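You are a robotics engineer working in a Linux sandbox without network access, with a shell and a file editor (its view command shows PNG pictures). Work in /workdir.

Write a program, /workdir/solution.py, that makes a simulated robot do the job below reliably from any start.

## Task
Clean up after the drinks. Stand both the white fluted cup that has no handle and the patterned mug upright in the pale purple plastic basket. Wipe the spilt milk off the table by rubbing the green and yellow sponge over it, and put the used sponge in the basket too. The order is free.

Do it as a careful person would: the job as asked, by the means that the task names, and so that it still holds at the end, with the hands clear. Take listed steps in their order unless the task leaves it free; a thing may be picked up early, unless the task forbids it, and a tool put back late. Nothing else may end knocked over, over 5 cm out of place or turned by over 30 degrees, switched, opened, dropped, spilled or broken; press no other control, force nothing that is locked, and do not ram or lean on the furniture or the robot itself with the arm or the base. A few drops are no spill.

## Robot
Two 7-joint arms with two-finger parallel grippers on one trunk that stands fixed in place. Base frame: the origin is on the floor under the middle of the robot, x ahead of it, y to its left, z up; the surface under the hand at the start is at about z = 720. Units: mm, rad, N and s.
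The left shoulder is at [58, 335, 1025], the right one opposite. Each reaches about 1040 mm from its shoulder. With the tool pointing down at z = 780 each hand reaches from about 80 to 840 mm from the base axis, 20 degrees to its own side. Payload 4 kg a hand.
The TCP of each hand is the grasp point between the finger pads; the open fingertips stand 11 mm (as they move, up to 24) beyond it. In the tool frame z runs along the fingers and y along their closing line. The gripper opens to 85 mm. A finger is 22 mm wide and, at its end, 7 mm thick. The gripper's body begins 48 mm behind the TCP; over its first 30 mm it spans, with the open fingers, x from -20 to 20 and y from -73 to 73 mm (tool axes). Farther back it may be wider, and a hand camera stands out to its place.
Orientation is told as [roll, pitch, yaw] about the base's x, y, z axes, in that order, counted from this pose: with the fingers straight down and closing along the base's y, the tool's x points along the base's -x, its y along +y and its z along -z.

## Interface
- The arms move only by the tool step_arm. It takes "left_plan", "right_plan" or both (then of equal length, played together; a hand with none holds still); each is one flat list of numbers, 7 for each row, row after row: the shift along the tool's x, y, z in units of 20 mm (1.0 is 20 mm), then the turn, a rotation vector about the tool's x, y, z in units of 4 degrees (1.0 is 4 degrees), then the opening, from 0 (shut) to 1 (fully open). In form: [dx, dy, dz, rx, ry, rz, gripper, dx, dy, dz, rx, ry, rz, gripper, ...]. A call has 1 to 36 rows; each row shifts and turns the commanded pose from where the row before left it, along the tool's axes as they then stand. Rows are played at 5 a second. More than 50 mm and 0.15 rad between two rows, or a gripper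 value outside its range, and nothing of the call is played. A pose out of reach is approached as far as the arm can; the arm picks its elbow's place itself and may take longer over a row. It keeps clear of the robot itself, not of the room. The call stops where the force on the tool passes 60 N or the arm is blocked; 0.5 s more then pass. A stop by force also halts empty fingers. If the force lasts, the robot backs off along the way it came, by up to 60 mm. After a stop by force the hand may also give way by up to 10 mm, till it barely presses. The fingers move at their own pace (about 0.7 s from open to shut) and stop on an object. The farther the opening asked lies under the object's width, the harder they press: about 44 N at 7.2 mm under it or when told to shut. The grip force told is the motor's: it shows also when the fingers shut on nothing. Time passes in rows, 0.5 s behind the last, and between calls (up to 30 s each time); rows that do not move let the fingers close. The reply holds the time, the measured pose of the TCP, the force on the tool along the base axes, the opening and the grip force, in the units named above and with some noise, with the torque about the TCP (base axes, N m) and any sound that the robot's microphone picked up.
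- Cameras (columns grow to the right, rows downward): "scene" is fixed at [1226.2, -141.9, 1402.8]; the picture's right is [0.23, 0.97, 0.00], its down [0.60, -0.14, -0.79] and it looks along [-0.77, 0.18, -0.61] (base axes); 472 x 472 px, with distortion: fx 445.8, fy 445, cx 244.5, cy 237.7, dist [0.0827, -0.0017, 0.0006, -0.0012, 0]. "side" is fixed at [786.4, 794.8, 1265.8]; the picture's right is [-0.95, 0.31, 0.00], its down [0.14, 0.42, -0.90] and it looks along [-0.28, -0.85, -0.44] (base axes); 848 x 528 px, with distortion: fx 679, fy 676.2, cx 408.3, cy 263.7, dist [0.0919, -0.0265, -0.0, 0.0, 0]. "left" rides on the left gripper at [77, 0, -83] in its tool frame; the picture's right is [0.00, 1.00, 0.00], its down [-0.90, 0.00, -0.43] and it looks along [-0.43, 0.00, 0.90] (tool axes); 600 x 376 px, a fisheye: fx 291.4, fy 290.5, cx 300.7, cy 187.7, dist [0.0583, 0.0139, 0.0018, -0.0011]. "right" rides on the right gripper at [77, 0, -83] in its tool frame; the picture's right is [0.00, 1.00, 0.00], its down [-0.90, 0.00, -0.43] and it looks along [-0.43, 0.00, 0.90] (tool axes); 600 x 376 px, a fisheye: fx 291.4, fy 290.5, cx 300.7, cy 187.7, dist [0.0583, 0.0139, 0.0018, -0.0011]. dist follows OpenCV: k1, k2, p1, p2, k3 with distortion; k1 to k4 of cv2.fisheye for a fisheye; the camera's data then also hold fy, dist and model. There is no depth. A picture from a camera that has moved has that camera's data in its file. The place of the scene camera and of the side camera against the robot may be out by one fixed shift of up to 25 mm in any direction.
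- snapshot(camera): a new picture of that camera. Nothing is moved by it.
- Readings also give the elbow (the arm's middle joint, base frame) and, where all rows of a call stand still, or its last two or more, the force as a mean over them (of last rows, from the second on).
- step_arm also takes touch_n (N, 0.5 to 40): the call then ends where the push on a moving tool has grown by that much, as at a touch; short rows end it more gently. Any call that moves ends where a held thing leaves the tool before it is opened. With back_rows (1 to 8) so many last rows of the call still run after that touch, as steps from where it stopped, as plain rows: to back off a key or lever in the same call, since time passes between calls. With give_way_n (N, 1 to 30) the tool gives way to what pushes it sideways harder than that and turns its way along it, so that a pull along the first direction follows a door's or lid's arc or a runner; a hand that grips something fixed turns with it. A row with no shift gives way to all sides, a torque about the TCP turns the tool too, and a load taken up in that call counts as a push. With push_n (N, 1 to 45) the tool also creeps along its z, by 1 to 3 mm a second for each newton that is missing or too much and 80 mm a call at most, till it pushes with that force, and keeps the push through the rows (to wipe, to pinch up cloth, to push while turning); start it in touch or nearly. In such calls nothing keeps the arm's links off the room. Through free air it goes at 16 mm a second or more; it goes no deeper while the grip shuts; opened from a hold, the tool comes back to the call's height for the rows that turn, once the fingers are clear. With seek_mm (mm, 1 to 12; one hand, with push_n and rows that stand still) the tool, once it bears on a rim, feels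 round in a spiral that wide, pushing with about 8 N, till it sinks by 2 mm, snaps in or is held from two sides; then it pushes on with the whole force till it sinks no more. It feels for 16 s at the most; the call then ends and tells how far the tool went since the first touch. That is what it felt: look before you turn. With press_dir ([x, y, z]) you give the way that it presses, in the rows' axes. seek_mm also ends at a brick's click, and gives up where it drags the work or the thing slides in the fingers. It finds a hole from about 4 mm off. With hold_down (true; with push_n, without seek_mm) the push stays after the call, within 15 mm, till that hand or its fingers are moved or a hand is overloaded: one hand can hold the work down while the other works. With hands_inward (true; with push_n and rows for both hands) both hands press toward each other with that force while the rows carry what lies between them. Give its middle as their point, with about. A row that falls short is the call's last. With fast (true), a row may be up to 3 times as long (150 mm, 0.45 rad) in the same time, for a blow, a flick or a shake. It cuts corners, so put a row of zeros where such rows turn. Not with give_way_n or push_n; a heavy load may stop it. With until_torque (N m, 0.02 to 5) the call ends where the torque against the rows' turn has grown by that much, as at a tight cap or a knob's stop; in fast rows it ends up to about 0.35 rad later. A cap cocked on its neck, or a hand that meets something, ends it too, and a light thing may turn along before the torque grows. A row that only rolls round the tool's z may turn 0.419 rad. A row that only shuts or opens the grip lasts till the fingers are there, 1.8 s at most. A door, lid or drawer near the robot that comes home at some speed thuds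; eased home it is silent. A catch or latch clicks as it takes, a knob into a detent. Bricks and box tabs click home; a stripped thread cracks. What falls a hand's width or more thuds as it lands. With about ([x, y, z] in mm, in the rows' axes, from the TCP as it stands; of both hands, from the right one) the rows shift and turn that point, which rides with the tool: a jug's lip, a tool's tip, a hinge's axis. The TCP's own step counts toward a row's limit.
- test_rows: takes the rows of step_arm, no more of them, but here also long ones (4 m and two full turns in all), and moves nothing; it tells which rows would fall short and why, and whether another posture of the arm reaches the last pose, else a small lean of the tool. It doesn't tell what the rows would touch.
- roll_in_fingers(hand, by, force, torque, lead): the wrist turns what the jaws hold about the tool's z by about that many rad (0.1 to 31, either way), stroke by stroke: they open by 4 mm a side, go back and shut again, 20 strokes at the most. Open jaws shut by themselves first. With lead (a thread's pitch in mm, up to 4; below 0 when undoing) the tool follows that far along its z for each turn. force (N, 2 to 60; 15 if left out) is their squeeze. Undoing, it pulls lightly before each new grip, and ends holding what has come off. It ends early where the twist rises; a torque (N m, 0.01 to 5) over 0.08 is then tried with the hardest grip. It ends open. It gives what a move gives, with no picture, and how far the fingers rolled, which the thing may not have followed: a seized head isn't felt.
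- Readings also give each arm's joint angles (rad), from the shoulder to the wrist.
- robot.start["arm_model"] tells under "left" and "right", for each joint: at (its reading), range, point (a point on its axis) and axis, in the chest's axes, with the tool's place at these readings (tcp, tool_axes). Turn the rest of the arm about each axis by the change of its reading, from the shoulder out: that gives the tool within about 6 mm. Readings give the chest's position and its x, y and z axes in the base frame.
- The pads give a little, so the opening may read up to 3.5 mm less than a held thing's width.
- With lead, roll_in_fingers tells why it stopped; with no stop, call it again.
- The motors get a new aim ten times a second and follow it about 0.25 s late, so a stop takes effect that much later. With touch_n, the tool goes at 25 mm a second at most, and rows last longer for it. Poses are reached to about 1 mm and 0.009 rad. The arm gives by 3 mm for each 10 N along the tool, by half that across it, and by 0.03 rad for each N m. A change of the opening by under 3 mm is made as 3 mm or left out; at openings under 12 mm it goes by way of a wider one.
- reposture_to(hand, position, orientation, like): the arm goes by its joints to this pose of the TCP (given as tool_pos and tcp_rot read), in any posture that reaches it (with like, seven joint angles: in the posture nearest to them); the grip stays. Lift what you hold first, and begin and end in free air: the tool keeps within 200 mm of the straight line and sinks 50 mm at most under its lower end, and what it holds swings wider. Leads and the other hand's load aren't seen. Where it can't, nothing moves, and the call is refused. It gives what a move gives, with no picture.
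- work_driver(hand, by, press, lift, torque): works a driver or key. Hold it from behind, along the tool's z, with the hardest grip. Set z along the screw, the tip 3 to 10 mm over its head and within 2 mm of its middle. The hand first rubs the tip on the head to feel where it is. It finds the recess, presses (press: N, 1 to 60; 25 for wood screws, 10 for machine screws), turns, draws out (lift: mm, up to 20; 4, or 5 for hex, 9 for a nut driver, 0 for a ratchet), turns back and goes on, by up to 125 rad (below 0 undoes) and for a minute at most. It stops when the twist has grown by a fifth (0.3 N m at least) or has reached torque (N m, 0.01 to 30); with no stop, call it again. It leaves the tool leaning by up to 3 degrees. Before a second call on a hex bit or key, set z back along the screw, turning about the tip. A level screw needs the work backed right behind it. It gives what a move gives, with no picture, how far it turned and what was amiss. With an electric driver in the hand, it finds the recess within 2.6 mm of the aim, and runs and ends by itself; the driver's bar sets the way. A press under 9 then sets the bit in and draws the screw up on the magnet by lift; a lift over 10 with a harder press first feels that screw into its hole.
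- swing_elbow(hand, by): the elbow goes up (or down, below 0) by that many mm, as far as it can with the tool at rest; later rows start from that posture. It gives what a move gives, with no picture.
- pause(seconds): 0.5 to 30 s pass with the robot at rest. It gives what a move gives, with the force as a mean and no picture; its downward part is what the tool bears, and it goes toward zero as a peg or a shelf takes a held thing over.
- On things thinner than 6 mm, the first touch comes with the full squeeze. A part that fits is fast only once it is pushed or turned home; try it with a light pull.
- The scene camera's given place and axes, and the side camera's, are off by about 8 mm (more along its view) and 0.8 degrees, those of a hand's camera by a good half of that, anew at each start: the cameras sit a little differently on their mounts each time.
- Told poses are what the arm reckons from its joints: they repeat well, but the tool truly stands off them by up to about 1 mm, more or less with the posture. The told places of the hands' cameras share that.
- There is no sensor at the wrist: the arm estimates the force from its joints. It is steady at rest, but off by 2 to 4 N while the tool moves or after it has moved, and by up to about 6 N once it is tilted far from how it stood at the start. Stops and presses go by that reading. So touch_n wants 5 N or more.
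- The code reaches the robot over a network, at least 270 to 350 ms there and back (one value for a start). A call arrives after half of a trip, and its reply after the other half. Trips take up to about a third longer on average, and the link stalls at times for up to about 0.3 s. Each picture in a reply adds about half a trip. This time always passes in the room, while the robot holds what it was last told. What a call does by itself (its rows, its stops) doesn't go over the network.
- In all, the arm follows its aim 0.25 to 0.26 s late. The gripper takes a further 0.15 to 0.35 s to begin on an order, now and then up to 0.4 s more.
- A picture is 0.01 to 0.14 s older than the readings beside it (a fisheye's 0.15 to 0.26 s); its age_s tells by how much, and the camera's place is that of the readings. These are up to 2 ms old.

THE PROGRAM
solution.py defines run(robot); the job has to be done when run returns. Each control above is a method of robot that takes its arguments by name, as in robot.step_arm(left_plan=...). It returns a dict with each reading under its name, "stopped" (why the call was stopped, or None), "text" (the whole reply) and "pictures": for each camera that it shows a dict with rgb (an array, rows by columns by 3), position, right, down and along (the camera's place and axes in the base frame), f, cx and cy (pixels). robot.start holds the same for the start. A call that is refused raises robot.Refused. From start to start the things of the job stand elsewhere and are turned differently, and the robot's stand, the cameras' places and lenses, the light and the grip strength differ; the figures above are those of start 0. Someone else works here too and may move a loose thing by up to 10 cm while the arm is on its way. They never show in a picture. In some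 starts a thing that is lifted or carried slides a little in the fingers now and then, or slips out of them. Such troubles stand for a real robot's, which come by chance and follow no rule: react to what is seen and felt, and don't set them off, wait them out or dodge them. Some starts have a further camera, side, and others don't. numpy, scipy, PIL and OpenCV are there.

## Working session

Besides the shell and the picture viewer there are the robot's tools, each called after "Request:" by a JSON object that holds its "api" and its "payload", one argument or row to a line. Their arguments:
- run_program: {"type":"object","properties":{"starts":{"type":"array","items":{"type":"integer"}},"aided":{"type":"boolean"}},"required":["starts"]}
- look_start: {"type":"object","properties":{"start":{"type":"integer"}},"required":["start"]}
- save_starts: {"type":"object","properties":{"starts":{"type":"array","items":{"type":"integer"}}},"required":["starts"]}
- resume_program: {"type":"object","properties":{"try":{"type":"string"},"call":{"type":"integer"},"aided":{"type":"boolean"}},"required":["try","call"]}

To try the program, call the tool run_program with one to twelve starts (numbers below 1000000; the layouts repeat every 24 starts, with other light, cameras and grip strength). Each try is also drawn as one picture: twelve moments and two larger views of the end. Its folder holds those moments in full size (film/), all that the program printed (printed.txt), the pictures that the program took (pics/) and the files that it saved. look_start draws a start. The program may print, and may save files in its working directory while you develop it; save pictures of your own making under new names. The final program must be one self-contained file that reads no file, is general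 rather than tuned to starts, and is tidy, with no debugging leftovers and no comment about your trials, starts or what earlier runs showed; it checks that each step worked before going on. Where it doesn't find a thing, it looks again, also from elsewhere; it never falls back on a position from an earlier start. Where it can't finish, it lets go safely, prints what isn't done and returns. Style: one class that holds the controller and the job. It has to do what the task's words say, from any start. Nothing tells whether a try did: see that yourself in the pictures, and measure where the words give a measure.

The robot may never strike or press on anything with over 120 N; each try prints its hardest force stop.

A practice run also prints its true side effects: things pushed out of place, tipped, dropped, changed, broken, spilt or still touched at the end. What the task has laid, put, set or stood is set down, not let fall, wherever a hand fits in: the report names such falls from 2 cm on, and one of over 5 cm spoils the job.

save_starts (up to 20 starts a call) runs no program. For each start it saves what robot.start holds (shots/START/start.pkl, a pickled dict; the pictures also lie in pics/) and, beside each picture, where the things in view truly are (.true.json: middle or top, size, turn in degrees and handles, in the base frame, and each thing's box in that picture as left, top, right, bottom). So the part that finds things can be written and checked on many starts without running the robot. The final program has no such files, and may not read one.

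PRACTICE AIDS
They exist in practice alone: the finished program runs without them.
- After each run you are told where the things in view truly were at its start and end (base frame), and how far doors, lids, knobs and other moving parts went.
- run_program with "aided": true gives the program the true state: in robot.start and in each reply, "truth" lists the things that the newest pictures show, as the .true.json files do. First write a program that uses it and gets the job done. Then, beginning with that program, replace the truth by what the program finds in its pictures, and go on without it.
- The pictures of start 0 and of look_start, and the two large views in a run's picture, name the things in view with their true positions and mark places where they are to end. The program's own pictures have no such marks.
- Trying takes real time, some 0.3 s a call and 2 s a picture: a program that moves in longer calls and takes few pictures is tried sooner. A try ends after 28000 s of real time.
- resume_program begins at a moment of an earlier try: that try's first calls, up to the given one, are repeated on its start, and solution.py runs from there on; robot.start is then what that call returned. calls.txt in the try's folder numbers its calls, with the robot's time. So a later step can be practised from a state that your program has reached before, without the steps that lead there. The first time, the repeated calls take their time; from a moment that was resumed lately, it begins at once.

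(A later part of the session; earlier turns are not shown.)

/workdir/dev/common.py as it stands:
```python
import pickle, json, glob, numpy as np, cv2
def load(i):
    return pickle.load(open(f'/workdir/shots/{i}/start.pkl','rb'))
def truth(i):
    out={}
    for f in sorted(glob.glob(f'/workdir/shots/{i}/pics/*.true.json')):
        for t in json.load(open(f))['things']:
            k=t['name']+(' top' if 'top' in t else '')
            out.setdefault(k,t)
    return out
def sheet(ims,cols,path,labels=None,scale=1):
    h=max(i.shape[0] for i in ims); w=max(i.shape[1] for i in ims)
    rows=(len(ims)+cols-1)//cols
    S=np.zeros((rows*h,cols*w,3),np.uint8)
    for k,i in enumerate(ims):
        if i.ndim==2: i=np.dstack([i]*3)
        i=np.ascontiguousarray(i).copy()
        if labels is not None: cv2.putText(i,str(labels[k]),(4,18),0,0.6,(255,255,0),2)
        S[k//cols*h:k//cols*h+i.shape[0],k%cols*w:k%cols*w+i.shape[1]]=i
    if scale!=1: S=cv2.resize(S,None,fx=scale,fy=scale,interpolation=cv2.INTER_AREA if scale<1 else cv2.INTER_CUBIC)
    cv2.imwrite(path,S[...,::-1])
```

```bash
            return True
        raise RuntimeError("the sponge keeps moving")

    def stow(self, name):
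        """Puts a thing in the basket, by way of the table if no single grasp will do."""
        for relays in range(3):
            limit = 9.0 if relays == 0 else np.inf
            if not self.held and not self.pick(name, lambda: self.plan_transfer(name, self.basket_spots(name), limit)):
                self.bring_nearer(name)
            elif self.set_down(self.basket_spots):
                return
            elif not self.set_down(self.table_spots):
                break
        raise RuntimeError(f"found no way to take the {name} to the basket")

    def wipe(self):
        for _ in range(4):
            if self.pick("sponge", self.plan_wipe_grasp):
                break
            self.bring_nearer("sponge")
        else:
            raise RuntimeError("the sponge can't be held for wiping")
        hand = self.active
        for _ in range(4):
            plans, cost = self.wipe_options(hand, self.pose[hand][4])
            cost += 0.2 * np.abs(HEADINGS - self.pose[hand][3])
            if not np.isfinite(cost.min()):
                raise RuntimeError("the milk can't be reached with the sponge")
            lanes = shifted(plans[cost.argmin()], ahead=-self.hold[0])
            DEBUG("wipe", lanes[0, 0, :3], lanes[-1, -1, :3], np.degrees(lanes[0, 0, 3:]), cost.min())
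            self.travel(hand, shifted(lanes[0, 0], up=LIFT))
            if self.feel(hand, shifted(lanes[0, 0], up=-6), 6.0) > 30:
                raise RuntimeError("the sponge met something above the milk")
            for near, far in lanes:
                for passes in (WIPE_PASSES // 2,) * 2:
                    strokes = np.array([near] + [far, far, near, near] * (passes // 2))
                    strokes[:, 2] = self.pose[hand][2]
                    self.move(hand, *strokes, step=30.0, push_n=WIPE_FORCE, press_dir=(-tool_axes(near)[2]).tolist())
                    DEBUG("stroke", self.pose[hand][:3], self.gap(hand), self.reading[hand + "_gripper_force"], self.reading[hand + "_contact_force"])
            views = []
            for left in (-70, 70):
                self.travel(hand, shifted(lanes.mean((0, 1)), -60, left, 200))
                views.append(self.look(hand))
            self.milk = self.find_milk(views, around(self.milk.mean(0), 120.0))
            if self.milk is None:
                self.wiped = True
                return
        raise RuntimeError("some milk stays on the table")

    # ------------------------------------------------------------------ the job

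    def undone(self):
        steps = [name for name in ("cup", "mug") if not self.in_basket(name)]
        if not self.wiped:
            return steps + ["milk", "sponge"]
        return steps + ([] if self.in_basket("sponge") else ["sponge"])

    def let_go(self):
        """Sets down whatever is still held and frees the hands."""
        hand = self.active
        if self.held and self.grips():
            if not self.set_down(self.table_spots):
                self.feel(hand, shifted(self.pose[hand], up=TABLE - self.held_place(self.pose[hand])[2] - 8), 6.0)
                self.release()
        self.held = None
        if hand:
            self.set_opening(hand, FULL_OPENING)
            self.rise(hand)

    def run(self):
        for attempt in range(4):
            try:
                self.survey(shift=40.0 * (attempt % 2))
                steps = self.undone()
                if not steps:
                    break
                for step in steps:
                    needed = {"basket", "sponge" if step == "milk" else step} - set(self.places) - {self.held}
                    if needed or (step == "milk" and self.milk is None):
                        raise RuntimeError(f"can't see the {', '.join(needed) or 'milk'}")
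                    self.wipe() if step == "milk" else self.stow(step)
            except (RuntimeError, self.robot.Refused) as trouble:
                print("Trouble:", trouble)
                DEBUG("trouble")
                self.let_go()
        self.park(SIDE)
        print("Not done: " + ", ".join(self.undone()) if self.undone() else "Done.")


def run(robot):
    CleanUp(robot).run()
E
cat > build.sh <<'E'
#!/bin/bash
# usage: build.sh [final]
cd /workdir/dev
cat part_head.py part_init.py part_motion.py part_vision.py part_plan.py part_job.py > /tmp/all.py
if [ "$1" = final ]; then grep -v '^ *DEBUG(' /tmp/all.py > ../solution.py
else cat /tmp/all.py debug_tail.py > ../solution.py; fi
python -m py_compile ../solution.py && rm -rf ../__pycache__
E
cat > debug_tail.py <<'E'


_LOG, _JOB = [], []
def DEBUG(*args):
    out = []
    for a in args:
        if isinstance(a, (np.ndarray, list, float, np.floating)):
            a = np.round(np.asarray(a, float), 1 if np.abs(a).max() > 7 else 2).tolist()
        out.append(str(a))
    _LOG.append('%5.1f ' % (_JOB[0].reading['time'] if _JOB else 0) + ' '.join(out))
def run(robot):
    job = CleanUp(robot); _JOB.append(job)
    try:
        job.run()
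    finally:
        open('log.txt', 'w').write('\n'.join(_LOG) + '\n')
E
chmod +x build.sh && ./build.sh && wc -l ../solution.py
cat > t6.py <<'E'
import sys,time,pickle,os,types
from common import *
sys.path.insert(0,'/workdir'); sys.dont_write_bytecode=True
import solution as S
from solution import *
np.set_printoptions(suppress=True,linewidth=170,precision=1)
def job(i):
    j=CleanUp(types.SimpleNamespace(start=load(i))); T=truth(i)
    t=T['plastic basket']; j.places['basket']=np.r_[t['centre'][:2],720,wrap(np.radians(t['yaw']-90))]
    t=T['white fluted cup']; j.places['cup']=np.r_[t['centre'][:2],720,0.]
    t=T['patterned mug']; a=np.radians(t['yaw']); j.places['mug']=np.r_[t['centre'][:2]-17.5*unit(a),720,a]
    t=T['sponge']; c=np.array(t['corners'])[:,:2]; e=max([c[1]-c[0],c[2]-c[1]],key=np.linalg.norm); j.places['sponge']=np.r_[t['centre'][:2],720,np.arctan2(e[1],e[0])]
    j.on_table=[j.places[n][:2] for n in('cup','mug','sponge')]
    for h in SIDE: j.pose[h]=np.array([430,200*SIDE[h],1110,0,0.])
    return j,T
def f(p): return '(%.0f %.0f h%.0f l%.0f)'%(*p[:2],*np.degrees(p[3:]))
def sim_pick(j,n,hand,g):
    j.active=hand; j.pose[hand]=shifted(g,up=LIFT); pl=j.places.pop(n); j.held=n; j.hold=np.r_[to_own(pl,g)[0],0,pl[2]-g[2],0 if n=='sponge' else pl[3]-g[3]]
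def sim_drop(j,spots):
    d=j.plan_drop(spots)
    if d is None: return 'NODROP'
    c=j.drop_options(j.active,j.held,spots,d[4:],j.hold,j.hold[3:])[1].min()
    j.places[j.held]=j.held_place(d); j.held=None; j.pose[j.active]=shifted(d,up=LIFT); return f(d)+' c%.1f'%c
if __name__=='__main__':
  for i in map(int,sys.argv[1:]) if len(sys.argv)>1 else range(24):
    j,T=job(i); o=[]; t0=time.time()
    m=np.array([590,-47.]) if i in(8,17,21,23) else np.array([570,100.])
    G=plane(around(m,56),2,0).reshape(-1,3); j.milk=G[np.linalg.norm(G[:,:2]-m,axis=1)<54]; j.on_table+=list(j.milk[::20,:2])
    for n in('cup','mug'):
        c=j.plan_transfer(n,j.basket_spots(n),9.)
        if c is None:
            c=j.plan_transfer(n,j.table_spots(n)); 
            if c is None: o.append(n+' NONE'); continue
            sim_pick(j,n,*c); o.append('RELAY '+c[0][0]+f(c[1])+sim_drop(j,j.table_spots(n))); c=j.plan_transfer(n,j.basket_spots(n))
            if c is None: o.append(n+' NONE'); continue
        sim_pick(j,n,*c); o.append(n+' '+c[0][0]+f(c[1])+sim_drop(j,j.basket_spots(n)))
    c=j.plan_wipe_grasp()
    if c is None:
        h=j.plan_hook(); c=j.plan_transfer('sponge',j.table_spots('sponge'),7. if h else np.inf)
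        if c: sim_pick(j,'sponge',*c); o.append('FETCH '+c[0][0]+f(c[1])+sim_drop(j,j.table_spots('sponge')))
        elif h: o.append('HOOK '+h[0][0]+f(h[1])+f(h[2])); j.places['sponge'][:2]+=(h[2]-h[1])[:2]
        c=j.plan_wipe_grasp()
    if c: sim_pick(j,'sponge',*c); o.append('sp '+c[0][0]+f(c[1])+sim_drop(j,j.basket_spots('sponge')))
    else: o.append('sponge NONE')
    print(i,*o,'%.0fs'%(time.time()-t0),flush=True)
E
python t6.py
```

```text
1039 ../solution.py
0 cup l(665 170 h-30 l8)(384 -155 h-30 l8) c0.4 mug l(829 -176 h-20 l48)(282 -162 h-150 l48) c4.4 sp l(595 269 h-5 l0)(324 -34 h-40 l0) c0.0 2s
1 cup l(623 251 h-30 l8)(487 -208 h-30 l8) c0.5 mug l(888 -29 h-40 l42)(385 -218 h-150 l42) c2.7 sp l(870 193 h12 l24)(440 -72 h30 l24) c0.8 1s
2 cup l(451 316 h-30 l0)(543 -44 h-30 l0) c0.7 mug r(692 -170 h10 l0)(441 -46 h30 l0) c0.2 HOOK l(913 194 h-15 l36)(749 238 h-15 l16) sp l(696 252 h-106 l8)(494 -170 h-110 l8) c0.1 2s
3 cup l(467 215 h60 l8)(492 -123 h60 l8) c0.4 mug r(714 22 h60 l16)(492 -225 h-50 l16) c0.6 FETCH r(886 -65 h33 l36)(482 207 h10 l36) c1.6 sp l(500 210 h10 l0)(367 -154 h10 l0) c0.0 2s
4 cup l(495 195 h80 l8)(451 -130 h80 l8) c0.4 mug r(844 -56 h20 l30)(486 -226 h-50 l30) c2.2 sp l(778 212 h50 l16)(351 -221 h50 l16) c0.3 2s
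5 cup l(725 97 h-30 l16)(529 -232 h-30 l16) c0.6 mug r(762 -189 h10 l8)(427 -230 h140 l8) c0.5 sp l(854 158 h5 l24)(500 -106 h0 l24) c0.7 1s
6 cup l(699 119 h50 l8)(459 -156 h50 l8) c0.5 mug r(705 -321 h-70 l0)(450 -258 h-120 l0) c0.3 sp l(556 218 h86 l0)(332 -176 h70 l0) c0.0 2s
7 cup l(478 359 h80 l8)(458 -31 h70 l8) c0.5 mug l(798 77 h-20 l16)(485 -129 h-120 l16) c0.7 HOOK l(957 242 h-5 l42)(747 261 h-5 l16) sp l(693 265 h-96 l0)(346 -93 h-100 l0) c0.0 2s
8 cup l(665 -216 h-20 l30)(879 120 h-20 l30) c1.9 mug l(628 204 h50 l16)(777 118 h-10 l16) c0.7 sp l(316 -77 h-93 l16)(806 244 h-30 l16) c0.4 1s
9 cup l(722 175 h-80 l8)(336 -195 h-120 l8) c0.4 mug r(847 -135 h-10 l24)(329 -93 h130 l24) c2.4 sp l(824 320 h-1 l16)(457 -135 h0 l16) c0.3 1s
10 cup l(660 151 h40 l8)(465 -136 h40 l8) c0.5 mug r(856 -110 h-10 l30)(438 -234 h80 l30) c4.0 sp l(727 11 h-78 l16)(326 -172 h-100 l16) c0.3 1s
11 cup l(478 247 h60 l8)(448 -45 h20 l8) c0.4 mug r(705 -178 h90 l0)(349 -22 h20 l0) c0.3 HOOK l(916 138 h-30 l36)(752 233 h-30 l16) sp l(704 260 h61 l0)(371 -156 h60 l0) c0.0 2s
12 cup l(483 365 h20 l0)(489 -100 h20 l0) c0.7 mug r(640 -110 h-10 l0)(389 -82 h20 l0) c0.2 FETCH r(893 -27 h44 l42)(483 324 h20 l42) c2.1 sp l(500 330 h20 l0)(437 -218 h20 l0) c0.0 2s
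13 cup l(582 251 h60 l8)(515 -51 h60 l8) c0.4 mug r(791 -194 h-10 l16)(517 -153 h-50 l16) c0.5 FETCH l(892 58 h-26 l36)(701 196 h-60 l36) c1.6 sp l(710 180 h-60 l0)(391 -84 h-40 l0) c0.0 2s
14 cup l(732 139 h-60 l8)(410 -228 h-110 l8) c0.4 mug r(755 -148 h30 l8)(386 -129 h-90 l8) c0.6 FETCH l(896 182 h-36 l36)(740 180 h-50 l36) c1.6 sp l(740 180 h-50 l8)(515 -129 h-50 l8) c0.1 2s
15 cup l(429 145 h60 l8)(442 -123 h60 l8) c0.4 mug r(627 -180 h50 l0)(442 -225 h130 l0) c0.5 sp l(856 130 h-24 l24)(317 -154 h40 l24) c0.8 1s
16 cup l(699 254 h-40 l8)(404 -150 h-40 l8) c0.4 mug l(819 212 h-30 l16)(305 -129 h-10 l16) c1.1 FETCH l(897 73 h-32 l36)(710 270 h-50 l36) c1.6 sp l(710 270 h-50 l0)(361 -13 h-60 l0) c0.0 2s
17 cup l(643 -232 h-40 l24)(758 210 h20 l24) c0.9 mug l(353 226 h-50 l0)(658 228 h20 l0) c0.2 FETCH l(378 -168 h26 l0)(410 -60 h30 l0) c0.0 sponge NONE 2s
18 cup l(580 234 h-30 l8)(434 -116 h-30 l8) c0.4 RELAY r(952 -124 h-10 l48)(710 180 h0 l48) c2.8 mug l(710 180 h-10 l0)(332 -123 h-30 l0) c0.3 HOOK l(891 339 h0 l24)(761 339 h0 l16) sp l(706 339 h-92 l0)(374 5 h-90 l0) c0.0 2s
19 cup l(586 266 h50 l8)(510 -114 h50 l8) c0.4 RELAY r(956 -102 h30 l48)(650 210 h10 l48) c2.8 mug l(650 210 h10 l8)(496 -215 h-60 l8) c0.3 FETCH r(919 28 h39 l48)(543 234 h20 l48) c2.8 sp l(560 240 h20 l0)(382 -128 h10 l0) c0.0 2s
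20 cup l(447 324 h-110 l8)(305 -155 h-140 l8) c0.4 mug r(858 -156 h20 l24)(409 -157 h-40 l24) c1.3 sp l(813 256 h-56 l24)(333 -23 h-120 l24) c0.7 1s
21 cup l(576 -50 h30 l36)(880 236 h30 l36) c2.2 mug l(386 50 h30 l24)(857 137 h-20 l24) c5.4 sp l(497 -207 h-117 l8)(751 234 h-50 l8) c0.1 1s
22 cup l(636 295 h-50 l0)(390 -199 h-50 l0) c0.7 mug r(871 -80 h20 l30)(374 -99 h100 l30) c3.5 FETCH l(887 42 h-10 l36)(650 300 h-50 l36) c1.6 sp l(650 300 h-50 l0)(502 -110 h-50 l0) c0.0 2s
23 cup l(666 -288 h-50 l36)(709 173 h-100 l36) c2.3 mug l(452 304 h10 l0)(709 275 h60 l0) c0.2 sp l(311 -8 h-106 l16)(834 244 h0 l16) c1.0 2s
```

Request:
{"api": "run_program", "payload": {
  "starts": [0,2,3,8]
}}

```text
start 0: the program ran to its end; ended at 123 s after 65 calls; force stops 0; side effects: sponge was laid on the spill, not wiped over it; picture: runs/007_start0/film.png
truly, at the start (base frame, mm): white fluted cup middle [665.0, 170.0, 757.0], turned 175.0 degrees; plastic basket top [328.0, -89.0, 723.0], turned 4.0 degrees; patterned mug middle [812.0, -173.0, 763.0], turned 169.0 degrees; sponge middle [595.0, 269.0, 736.0]; plastic basket middle [328.0, -89.0, 771.0], turned 4.0 degrees; tiny off-white bottle cap middle [565.0, 400.0, 764.0], turned 90.0 degrees; tiny off-white bottle middle [565.0, 400.0, 744.0], turned 90.0 degrees; zip bag middle [347.0, -40.0, 726.0], its own corners [[254.0, 29.0, 727.0], [264.0, -122.0, 726.0], [435.0, -110.0, 724.0], [423.0, 42.0, 725.0]], 100% lying open; large paper tissue middle [323.0, -65.0, 725.0], its own corners [[260.0, -27.0, 727.0], [269.0, -114.0, 726.0], [386.0, -102.0, 725.0], [377.0, -15.0, 724.0]], 100% lying open; drinking glass middle [330.0, 450.0, 772.0], turned 90.0 degrees; small paper tissue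 middle [312.0, -22.0, 724.0], its own corners [[265.0, 5.0, 725.0], [274.0, -59.0, 724.0], [359.0, -49.0, 724.0], [351.0, 16.0, 724.0]], 100% lying open; steel stapler middle [664.0, 426.0, 729.0], turned 65.0 degrees; steel stapler arm middle [678.0, 419.0, 728.0], turned to -0.0 degrees (shut 0.0, open 13.0)
truly, at the end (base frame, mm): white fluted cup middle [665.0, 170.0, 757.0], turned 175.0 degrees; plastic basket top [328.0, -89.0, 723.0], turned 4.0 degrees; patterned mug middle [812.0, -173.0, 763.0], turned 169.0 degrees; sponge middle [595.0, 269.0, 736.0]; plastic basket middle [328.0, -89.0, 771.0], turned 4.0 degrees; drinking glass middle [330.0, 450.0, 772.0], turned 90.0 degrees; small pink-lidded box lid middle [390.0, 620.0, 761.0], turned 62.0 degrees; small pink-lidded box middle [390.0, 620.0, 741.0], turned 62.0 degrees; black mesh pen cup middle [285.0, 760.0, 769.0], turned 90.0 degrees; small blue stapler arm middle [395.0, 760.0, 741.0], turned to -0.0 degrees (shut 0.0, open 13.0); tiny off-white bottle cap middle [565.0, 400.0, 764.0], turned 90.0 degrees; small blue stapler middle [395.0, 760.0, 730.0], turned 125.0 degrees; tiny off-white bottle middle [565.0, 400.0, 744.0], turned 90.0 degrees
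truly, parts that move: steel stapler arm turns from 0 (shut) to 13 (open) degrees: -0 at the start, -0 to -0 on the way, -0 at the end; table cutlery drawer slides from 0 (shut) to 280 (open) mm: 0 at the start, 0 to 0 on the way, 0 at the end; small blue stapler arm turns from 0 (shut) to 13 (open) degrees: -0 at the start, -0 to -0 on the way, -0 at the end
Trouble: the cup is not where it was
Trouble: the cup is not where it was
Trouble: the cup is not where it was
Trouble: the cup is not where it was
Not done: cup, mug, milk, sponge

start 2: the program ran to its end; ended at 194 s after 88 calls; force stops 0; side effects: none; picture: runs/007_start2/film.png
truly, at the start (base frame, mm): white fluted cup middle [451.0, 316.0, 757.0], turned -83.0 degrees; plastic basket top [493.0, -115.0, 723.0], turned -179.0 degrees; patterned mug middle [707.0, -161.0, 763.0], turned 32.0 degrees; sponge middle [860.0, 208.0, 736.0]; plastic basket middle [493.0, -115.0, 771.0], turned -179.0 degrees; zip bag middle [472.0, -162.0, 726.0], its own corners [[561.0, -236.0, 728.0], [558.0, -84.0, 726.0], [387.0, -88.0, 724.0], [391.0, -240.0, 725.0]], 100% lying open; large paper tissue middle [497.0, -139.0, 725.0], its own corners [[558.0, -179.0, 727.0], [553.0, -92.0, 726.0], [435.0, -99.0, 725.0], [440.0, -185.0, 724.0]], 100% lying open; small paper tissue middle [506.0, -182.0, 724.0], its own corners [[551.0, -211.0, 725.0], [546.0, -146.0, 724.0], [460.0, -153.0, 724.0], [465.0, -218.0, 724.0]], 100% lying open; tiny off-white bottle cap middle [565.0, 400.0, 764.0], turned 90.0 degrees; tiny off-white bottle middle [565.0, 400.0, 744.0], turned 90.0 degrees; drinking glass middle [330.0, 450.0, 772.0], turned 90.0 degrees
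truly, at the end (base frame, mm): white fluted cup middle [543.0, -45.0, 760.0], turned -83.0 degrees; plastic basket top [493.0, -115.0, 723.0], turned -179.0 degrees; patterned mug middle [452.0, -32.0, 766.0], turned 53.0 degrees; sponge middle [495.0, -169.0, 743.0]; plastic basket middle [493.0, -115.0, 771.0], turned -179.0 degrees; drinking glass middle [330.0, 450.0, 772.0], turned 90.0 degrees; small pink-lidded box lid middle [390.0, 620.0, 761.0], turned 62.0 degrees; small pink-lidded box middle [390.0, 620.0, 741.0], turned 62.0 degrees; black mesh pen cup middle [285.0, 760.0, 769.0], turned 90.0 degrees; small blue stapler arm middle [395.0, 760.0, 741.0], turned to -0.0 degrees (shut 0.0, open 13.0); tiny off-white bottle cap middle [565.0, 400.0, 764.0], turned 90.0 degrees; small blue stapler middle [395.0, 760.0, 730.0], turned 125.0 degrees; kettle lid middle [579.0, 852.0, 923.0], turned to -0.0 degrees (shut 0.0, open 85.0); tiny off-white bottle middle [565.0, 400.0, 744.0], turned 90.0 degrees
truly, parts that move: steel stapler arm turns from 0 (shut) to 13 (open) degrees: -0 at the start, -0 to -0 on the way, -0 at the end; table cutlery drawer slides from 0 (shut) to 280 (open) mm: 0 at the start, 0 to 0 on the way, 0 at the end; small blue stapler arm turns from 0 (shut) to 13 (open) degrees: -0 at the start, -0 to -0 on the way, -0 at the end; kettle lid turns from 0 (shut) to 85 (open) degrees: -0 at the start, -0 to -0 on the way, -0 at the end
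Done.

start 3: the program ran to its end; ended at 252 s after 120 calls; force stops 0; side effects: none; picture: runs/007_start3/film.png
truly, at the start (base frame, mm): white fluted cup middle [467.0, 215.0, 757.0], turned -53.0 degrees; plastic basket top [422.0, -174.0, 723.0], turned 90.0 degrees; patterned mug middle [714.0, 5.0, 763.0], turned -89.0 degrees; sponge middle [901.0, -55.0, 736.0]; plastic basket middle [422.0, -174.0, 771.0], turned 90.0 degrees; tiny off-white bottle cap middle [615.0, 350.0, 764.0], turned 90.0 degrees; tiny off-white bottle middle [615.0, 350.0, 744.0], turned 90.0 degrees; large paper tissue middle [398.0, -178.0, 725.0], its own corners [[356.0, -238.0, 727.0], [443.0, -236.0, 726.0], [439.0, -118.0, 725.0], [353.0, -120.0, 724.0]], 100% lying open; zip bag middle [374.0, -152.0, 726.0], its own corners [[299.0, -241.0, 728.0], [450.0, -240.0, 726.0], [450.0, -69.0, 724.0], [298.0, -70.0, 725.0]], 100% lying open; small paper tissue middle [354.0, -186.0, 724.0], its own corners [[324.0, -231.0, 725.0], [389.0, -227.0, 724.0], [384.0, -141.0, 724.0], [319.0, -145.0, 724.0]], 100% lying open; drinking glass middle [380.0, 400.0, 772.0], turned 90.0 degrees; steel stapler middle [714.0, 376.0, 729.0], turned 65.0 degrees; steel stapler arm middle [728.0, 370.0, 728.0], turned to -0.0 degrees (shut 0.0, open 13.0)
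truly, at the end (base frame, mm): white fluted cup middle [493.0, -124.0, 760.0], turned -53.0 degrees; plastic basket top [422.0, -174.0, 723.0], turned 90.0 degrees; patterned mug middle [477.0, -221.0, 766.0], turned 161.0 degrees; sponge middle [559.0, 90.0, 736.0]; plastic basket middle [422.0, -174.0, 771.0], turned 90.0 degrees; small pink-lidded box lid middle [440.0, 570.0, 761.0], turned 62.0 degrees; drinking glass middle [380.0, 400.0, 772.0], turned 90.0 degrees; small pink-lidded box middle [440.0, 570.0, 741.0], turned 62.0 degrees; black mesh pen cup middle [335.0, 710.0, 769.0], turned 90.0 degrees; small blue stapler arm middle [445.0, 710.0, 741.0], turned to -0.0 degrees (shut 0.0, open 13.0); small blue stapler middle [445.0, 710.0, 730.0], turned 125.0 degrees; sugar box lid middle [335.0, 870.0, 786.0], turned 98.0 degrees
truly, parts that move: steel stapler arm turns from 0 (shut) to 13 (open) degrees: -0 at the start, -0 to -0 on the way, -0 at the end; table cutlery drawer slides from 0 (shut) to 280 (open) mm: 0 at the start, 0 to 0 on the way, 0 at the end; small blue stapler arm turns from 0 (shut) to 13 (open) degrees: -0 at the start, -0 to -0 on the way, -0 at the end
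Trouble: the basket is not where it was
Trouble: can't see the cup
Trouble: can't see the mug
Trouble: can't see the cup
Not done: cup, sponge

start 8: the program ran to its end; ended at 184 s after 90 calls; force stops 0; side effects: none; picture: runs/007_start8/film.png
truly, at the start (base frame, mm): white fluted cup middle [665.0, -216.0, 757.0], turned -28.0 degrees; plastic basket top [827.0, 189.0, 723.0], turned 1.0 degrees; patterned mug middle [626.0, 221.0, 763.0], turned 95.0 degrees; sponge middle [316.0, -77.0, 736.0]; plastic basket middle [827.0, 189.0, 771.0], turned 1.0 degrees; tiny off-white bottle cap middle [585.0, -300.0, 764.0], turned -90.0 degrees; steel stapler arm middle [472.0, -319.0, 728.0], turned to -0.0 degrees (shut 0.0, open 13.0); steel stapler middle [485.0, -326.0, 729.0], turned -115.0 degrees; tiny off-white bottle middle [585.0, -300.0, 744.0], turned -90.0 degrees
truly, at the end (base frame, mm): white fluted cup middle [880.0, 118.0, 760.0], turned -28.0 degrees; plastic basket top [827.0, 189.0, 723.0], turned 1.0 degrees; patterned mug middle [792.0, 128.0, 766.0], turned 37.0 degrees; sponge middle [810.0, 240.0, 743.0]; plastic basket middle [827.0, 189.0, 771.0], turned 1.0 degrees; small purple bottle cap middle [495.0, -590.0, 786.0], turned -90.0 degrees; kettle lid middle [571.0, -752.0, 923.0], turned to -0.0 degrees (shut 0.0, open 85.0); small purple bottle middle [495.0, -590.0, 755.0], turned -90.0 degrees; kettle switch middle [570.0, -848.0, 922.0], turned to -0.0 degrees (shut 0.0, open 12.0); steel kettle middle [570.0, -772.0, 831.0], turned -90.0 degrees; steel stapler arm middle [472.0, -319.0, 728.0], turned to -0.0 degrees (shut 0.0, open 13.0); steel stapler middle [485.0, -326.0, 729.0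], turned -115.0 degrees
truly, parts that move: steel stapler arm turns from 0 (shut) to 13 (open) degrees: -0 at the start, -0 to -0 on the way, -0 at the end; kettle lid turns from 0 (shut) to 85 (open) degrees: -0 at the start, -0 to -0 on the way, -0 at the end; kettle switch turns from 0 (shut) to 12 (open) degrees: -0 at the start, -0 to -0 on the way, -0 at the end
Trouble: the sponge is out of reach
Done.
```

```bash
cd /workdir/runs && head -12 007_start0/log.txt; echo; sed -n 1,200p 007_start2/log.txt | cut -c1-130; ls 007_start0/pics | grep png | head -14 | tr '\n' ' '; wc -l ../dev/part_*
```

```text
 12.2 basket [327.9, -88.4, 720.0, -1.5] None
 12.2 cup [664.8, 170.2, 720.0, 0.0] None
 12.2 mug [827.3, -176.1, 720.0, 2.9] None
 12.2 sponge [594.0, 268.6, 720.0, 3.1] None
 12.2 survey [550.6, 151.8, 720.5] 2697
 12.2 pick cup left [664.8, 170.2, 773.0] [-30.0, 8.0]
 25.7 cup [664.6, 169.6, 720.0, 0.0] [-0.22, -0.57, 0.0, 0.0]
 28.3 trouble
 46.0 basket [327.8, -88.8, 720.0, -1.5] [-0.13, -0.39, 0.0, -0.0]
 46.0 cup [664.6, 170.1, 720.0, 0.0] [0.04, 0.44, 0.0, 0.0]
 46.0 mug [827.8, -176.3, 720.0, 3.0] [0.45, -0.22, 0.0, 0.05]
 46.0 sponge [594.2, 268.3, 720.0, 3.1] [0.17, -0.31, 0.0, 0.0]

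 13.0 basket [492.8, -114.9, 720.0, 1.6] None
 13.0 cup [450.7, 316.0, 720.0, 0.0] None
 13.0 mug [692.7, -170.5, 720.0, 0.6] None
 13.0 sponge [859.2, 207.9, 720.0, 1.3] None
 13.0 survey [550.5, 151.9, 720.5] 1859
 13.0 pick cup left [450.7, 316.0, 773.0] [-30.0, 0.0]
 24.7 cup [450.3, 315.6, 720.0, 0.0] [-0.39, -0.46, 0.0, 0.0]
 27.2 cup [450.0, 315.8, 720.0, 0.0] [-0.39, 0.23, 0.0, 0.0]
 33.9 gripped 70.8 22.3
 36.8 drop cup left [542.2, -43.8, 776.0] [-30.0, 0.0]
 40.3 basket [493.0, -116.3, 720.0, 1.6] [0.28, -1.37, 0.0, -0.0]
 47.5 touch 0.34 70.8 [0.0, -0.7, 0.6]
 50.9 pick mug right [692.7, -170.5, 784.0] [10.0, 0.0]
 61.3 mug [690.8, -170.9, 720.0, 0.6] [-1.84, -0.41, 0.0, 0.0]
 63.9 mug [690.5, -172.0, 720.0, 0.6] [-0.33, -1.06, 0.0, 0.0]
 71.1 gripped 73.7 21.6
 73.7 drop mug right [440.7, -47.3, 787.0] [30.0, 0.0]
 77.2 basket [492.5, -116.5, 720.0, 1.6] [-0.5, -0.24, 0.0, 0.0]
 84.3 touch -1.58 73.7 [0.4, -2.0, -1.8]
 87.5 hook left [912.0, 193.8, 752.0] [-15.0, 36.0] [747.8, 237.8, 752.0] [-15.0, 16.0]
 97.1 sponge [859.1, 207.3, 720.0, 1.3] [-0.04, -0.59, 0.0, 0.0]
109.3 sponge [703.7, 250.6, 720.0, 1.3] [8.7, -0.7, 0.0, 0.0]
109.3 pick sponge left [703.7, 250.6, 751.0] [74.8, 0.0]
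114.3 sponge [704.8, 250.0, 720.0, 1.3] [1.14, -0.55, 0.0, -0.0]
116.8 sponge [704.9, 250.3, 720.0, 1.3] [0.1, 0.25, 0.0, -0.0]
123.8 gripped 40.9 9.0
126.4 wipe [583.4, 114.1, 751.0] [516.4, 187.4, 751.0] [70.0, 0.0] 1.02
140.0 stroke [581.3, 114.3, 747.8] 40.9 9.1 [-4.9, 1.7, 6.4]
144.4 stroke [582.3, 114.3, 747.0] 40.9 9.6 [-5.1, 1.6, 5.7]
148.9 stroke [599.3, 157.7, 746.3] 41.2 9.1 [-4.3, 1.2, 6.8]
153.1 stroke [599.1, 156.8, 745.5] 41.2 9.4 [-5.5, 2.0, 7.3]
159.1 drop sponge left [493.7, -171.5, 759.0] [70.0, 0.0]
163.1 basket [493.4, -115.4, 720.0, 1.6] [0.88, 1.13, 0.0, 0.02]
170.5 touch -2.81 40.3 [0.3, -1.1, 2.0]
189.2 basket [492.6, -114.6, 720.0, 1.6] [-0.87, 0.74, 0.0, -0.01]
189.2 cup [542.8, -45.0, 723.0, 0.0] [-0.21, -1.1, 0.0, 0.0]
189.2 mug [441.7, -45.4, 723.0, 0.9] [2.7, 2.08, 0.0, 0.0]
189.2 sponge [495.3, -167.0, 728.0, 1.2] [0.33, 4.89, 0.0, 0.0]
189.2 survey False 2119
000_left.png 000_right.png 000_scene.png 000_side.png 002_left.png 003_right.png 006_left.png 007_right.png 009_left.png 010_right.png 014_left.png 017_left.png 022_left.png 023_right.png   130 ../dev/part_head.py
   18 ../dev/part_init.py
  250 ../dev/part_job.py
  139 ../dev/part_motion.py
  184 ../dev/part_plan.py
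  302 ../dev/part_vision.py
 1023 total
```

View /workdir/runs/007_start2/film.png

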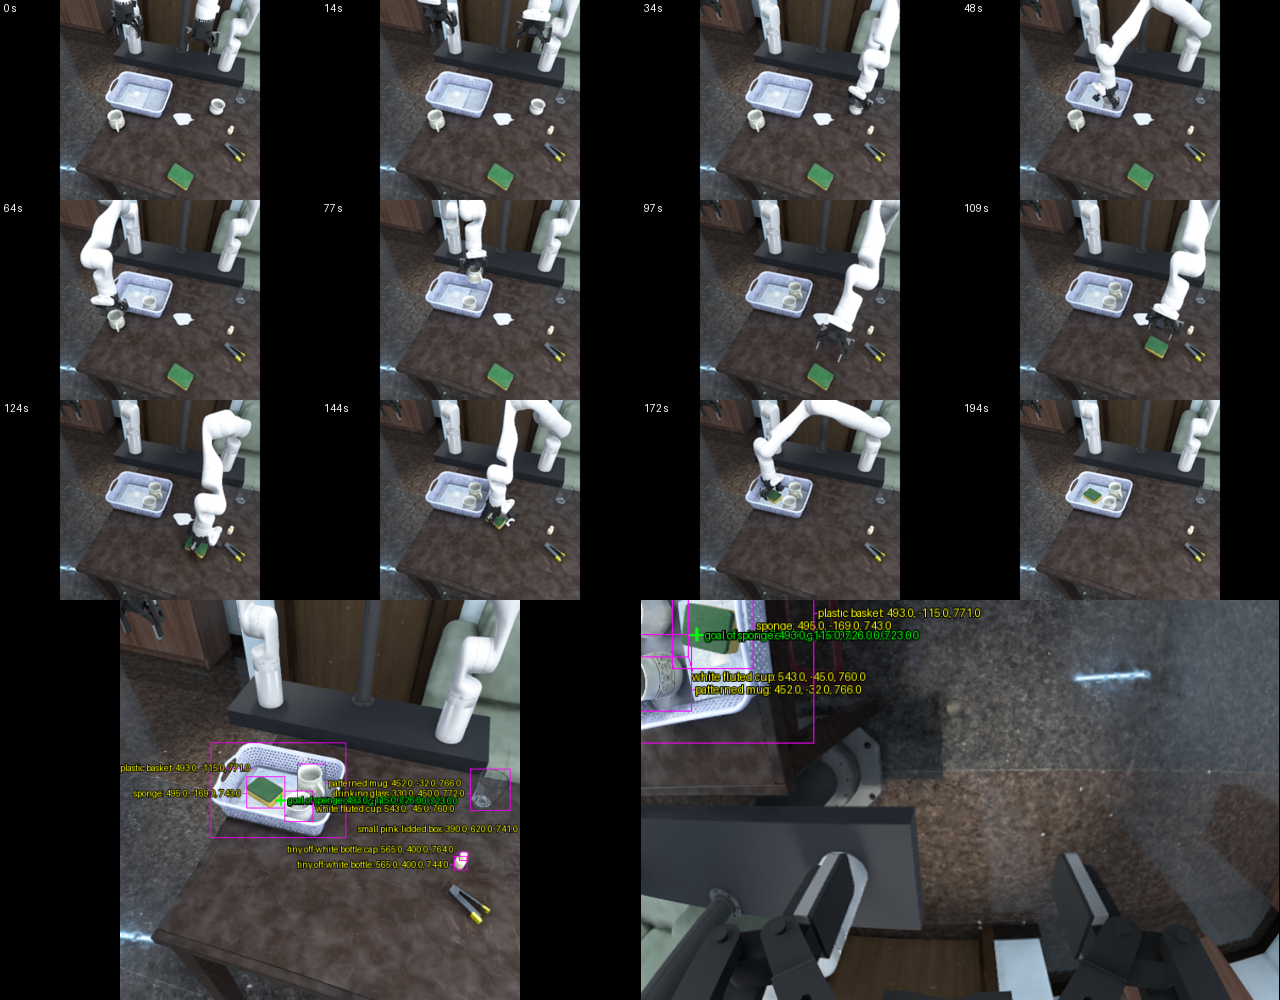

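```bash
cd /workdir/runs && grep -v "^.....\s\(basket\|cup\|mug\|sponge\) " 007_start3/log.txt | cut -c1-130 | tail -22; echo; grep -v "^.....\s\(basket\|cup\|mug\|sponge\) " 007_start8/log.txt | cut -c1-130; grep -c . 007_start3/calls.txt; ls 007_start3/pics | grep png | tr '\n' ' '; ls 007_start2/pics | grep png | tr '\n' ' '; df -h /workdir | tail -1
```

```text
 84.6 touch 0.45 73.9 [-1.0, 0.6, 0.6]
 87.8 pick sponge right [900.4, -54.6, 748.6] [32.9, 36.0]
102.9 gripped 39.6 8.3
106.2 drop sponge right [470.0, 210.0, 748.6] [10.0, 36.0]
117.6 touch 5.18 38.9 [-2.3, 0.9, 1.5]
122.6 pick sponge left [469.4, 210.7, 751.0] [10.3, 0.0]
140.6 gripped 38.9 9.4
143.1 wipe [601.5, 51.3, 751.0] [605.7, 159.7, 751.0] [10.0, 0.0] 1.0
157.2 stroke [601.9, 55.0, 751.3] 38.9 9.6 [-1.5, 6.1, 6.6]
162.4 stroke [601.7, 51.7, 751.6] 38.9 9.2 [-0.6, 3.8, 5.8]
167.5 stroke [623.6, 55.2, 751.4] 38.9 9.8 [0.9, 4.4, 5.9]
172.5 stroke [624.5, 55.1, 751.6] 38.9 9.5 [-0.3, 5.9, 6.5]
178.5 drop sponge left [365.5, -154.8, 759.0] [10.0, -0.1]
181.8 trouble
181.8 drop sponge left [560.0, 90.0, 751.0] [10.0, -0.1]
191.5 touch 8.1 38.3 [0.3, -0.3, 0.1]
214.2 survey False 4029
214.2 trouble
229.9 survey False 5770
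229.9 trouble
245.6 survey False 4489
245.6 trouble

 12.0 survey [599.4, -52.1, 720.5] 9285
 12.0 pick cup left [665.0, -216.4, 773.0] [-20.0, 30.0]
 35.0 gripped 71.6 44.3
 37.7 drop cup left [879.7, 119.0, 776.0] [-20.0, 30.0]
 49.1 touch 0.58 71.6 [0.2, -0.6, -0.1]
 53.4 pick mug left [627.7, 204.7, 784.0] [50.0, 16.0]
 66.0 gripped 73.3 45.0
 68.7 drop mug left [776.5, 117.9, 787.0] [-10.0, 16.0]
 79.3 touch 2.62 72.3 [0.7, 0.0, 0.5]
 82.6 trouble
 99.3 survey [599.5, -52.2, 720.5] 8411
 99.3 pick sponge left [316.8, -76.4, 749.9] [-92.8, 16.0]
117.3 gripped 38.0 8.6
120.0 wipe [557.0, -28.0, 751.0] [637.0, -82.0, 751.0] [-90.0, 16.0] 1.32
133.4 stroke [559.5, -27.9, 755.3] 38.0 8.6 [3.8, 0.9, 3.9]
137.7 stroke [557.0, -27.8, 755.1] 38.0 8.8 [2.9, -0.2, 3.8]
142.1 stroke [557.1, -82.6, 754.4] 38.0 8.6 [2.6, 0.5, 5.3]
146.4 stroke [557.1, -82.1, 754.3] 38.0 8.5 [3.4, 0.4, 6.4]
152.3 drop sponge left [806.1, 242.4, 757.9] [-30.0, 15.9]
162.9 touch 6.43 38.0 [0.0, 0.8, 3.4]
179.5 survey False 9482
120
000_left.png 000_right.png 000_scene.png 000_side.png 002_left.png 003_right.png 006_left.png 007_right.png 009_left.png 010_right.png 014_left.png 017_left.png 022_left.png 024_left.png 027_left.png 032_left.png 037_right.png 039_right.png 044_right.png 046_right.png 049_right.png 054_right.png 057_right.png 059_right.png 064_right.png 067_right.png 074_right.png 078_left.png 080_left.png 085_left.png 088_left.png 100_left.png 102_left.png 105_left.png 111_left.png 116_left.png 117_right.png 119_left.png 120_right.png 123_left.png 124_right.png 127_left.png 128_right.png 131_left.png 132_right.png 134_left.png 135_right.png 138_left.png 139_right.png 142_left.png 143_right.png 145_left.png 146_right.png 000_left.png 000_right.png 000_scene.png 000_side.png 002_left.png 003_right.png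 006_left.png 007_right.png 009_left.png 010_right.png 015_left.png 017_left.png 023_left.png 025_left.png 028_left.png 033_left.png 037_right.png 040_right.png 045_right.png 047_right.png 050_right.png 055_right.png 059_left.png 067_left.png 069_left.png 072_left.png 077_left.png 079_left.png 091_left.png 093_left.png 096_left.png 101_left.png 103_left.png 104_right.png 107_left.png 108_right.png 110_left.png 111_right.png /dev/vda        252G  1.9G   80G   3% /
```

```bash
cd /workdir/dev && cat > show.py <<'E'
import sys,cv2,glob
from common import sheet
# usage: show.py cols scale run:pic,pic ...
cols,scale=int(sys.argv[1]),float(sys.argv[2]); ims=[];lab=[]
for a in sys.argv[3:]:
    run,ps=a.split(':')
    for p in ps.split(','):
        f=glob.glob(f'/workdir/runs/{run}/pics/{int(p):03d}_*.png')[0]; ims.append(cv2.imread(f)[...,::-1]); lab.append(run+' '+p)
sheet(ims,cols,'/workdir/dev/a.png',lab,scale)
E
python show.py 3 0.9 007_start0:17 007_start2:25,28,33,47,55,77,91,93 007_start3:100,102,105,119,120,32
```

```text
(no output)
```

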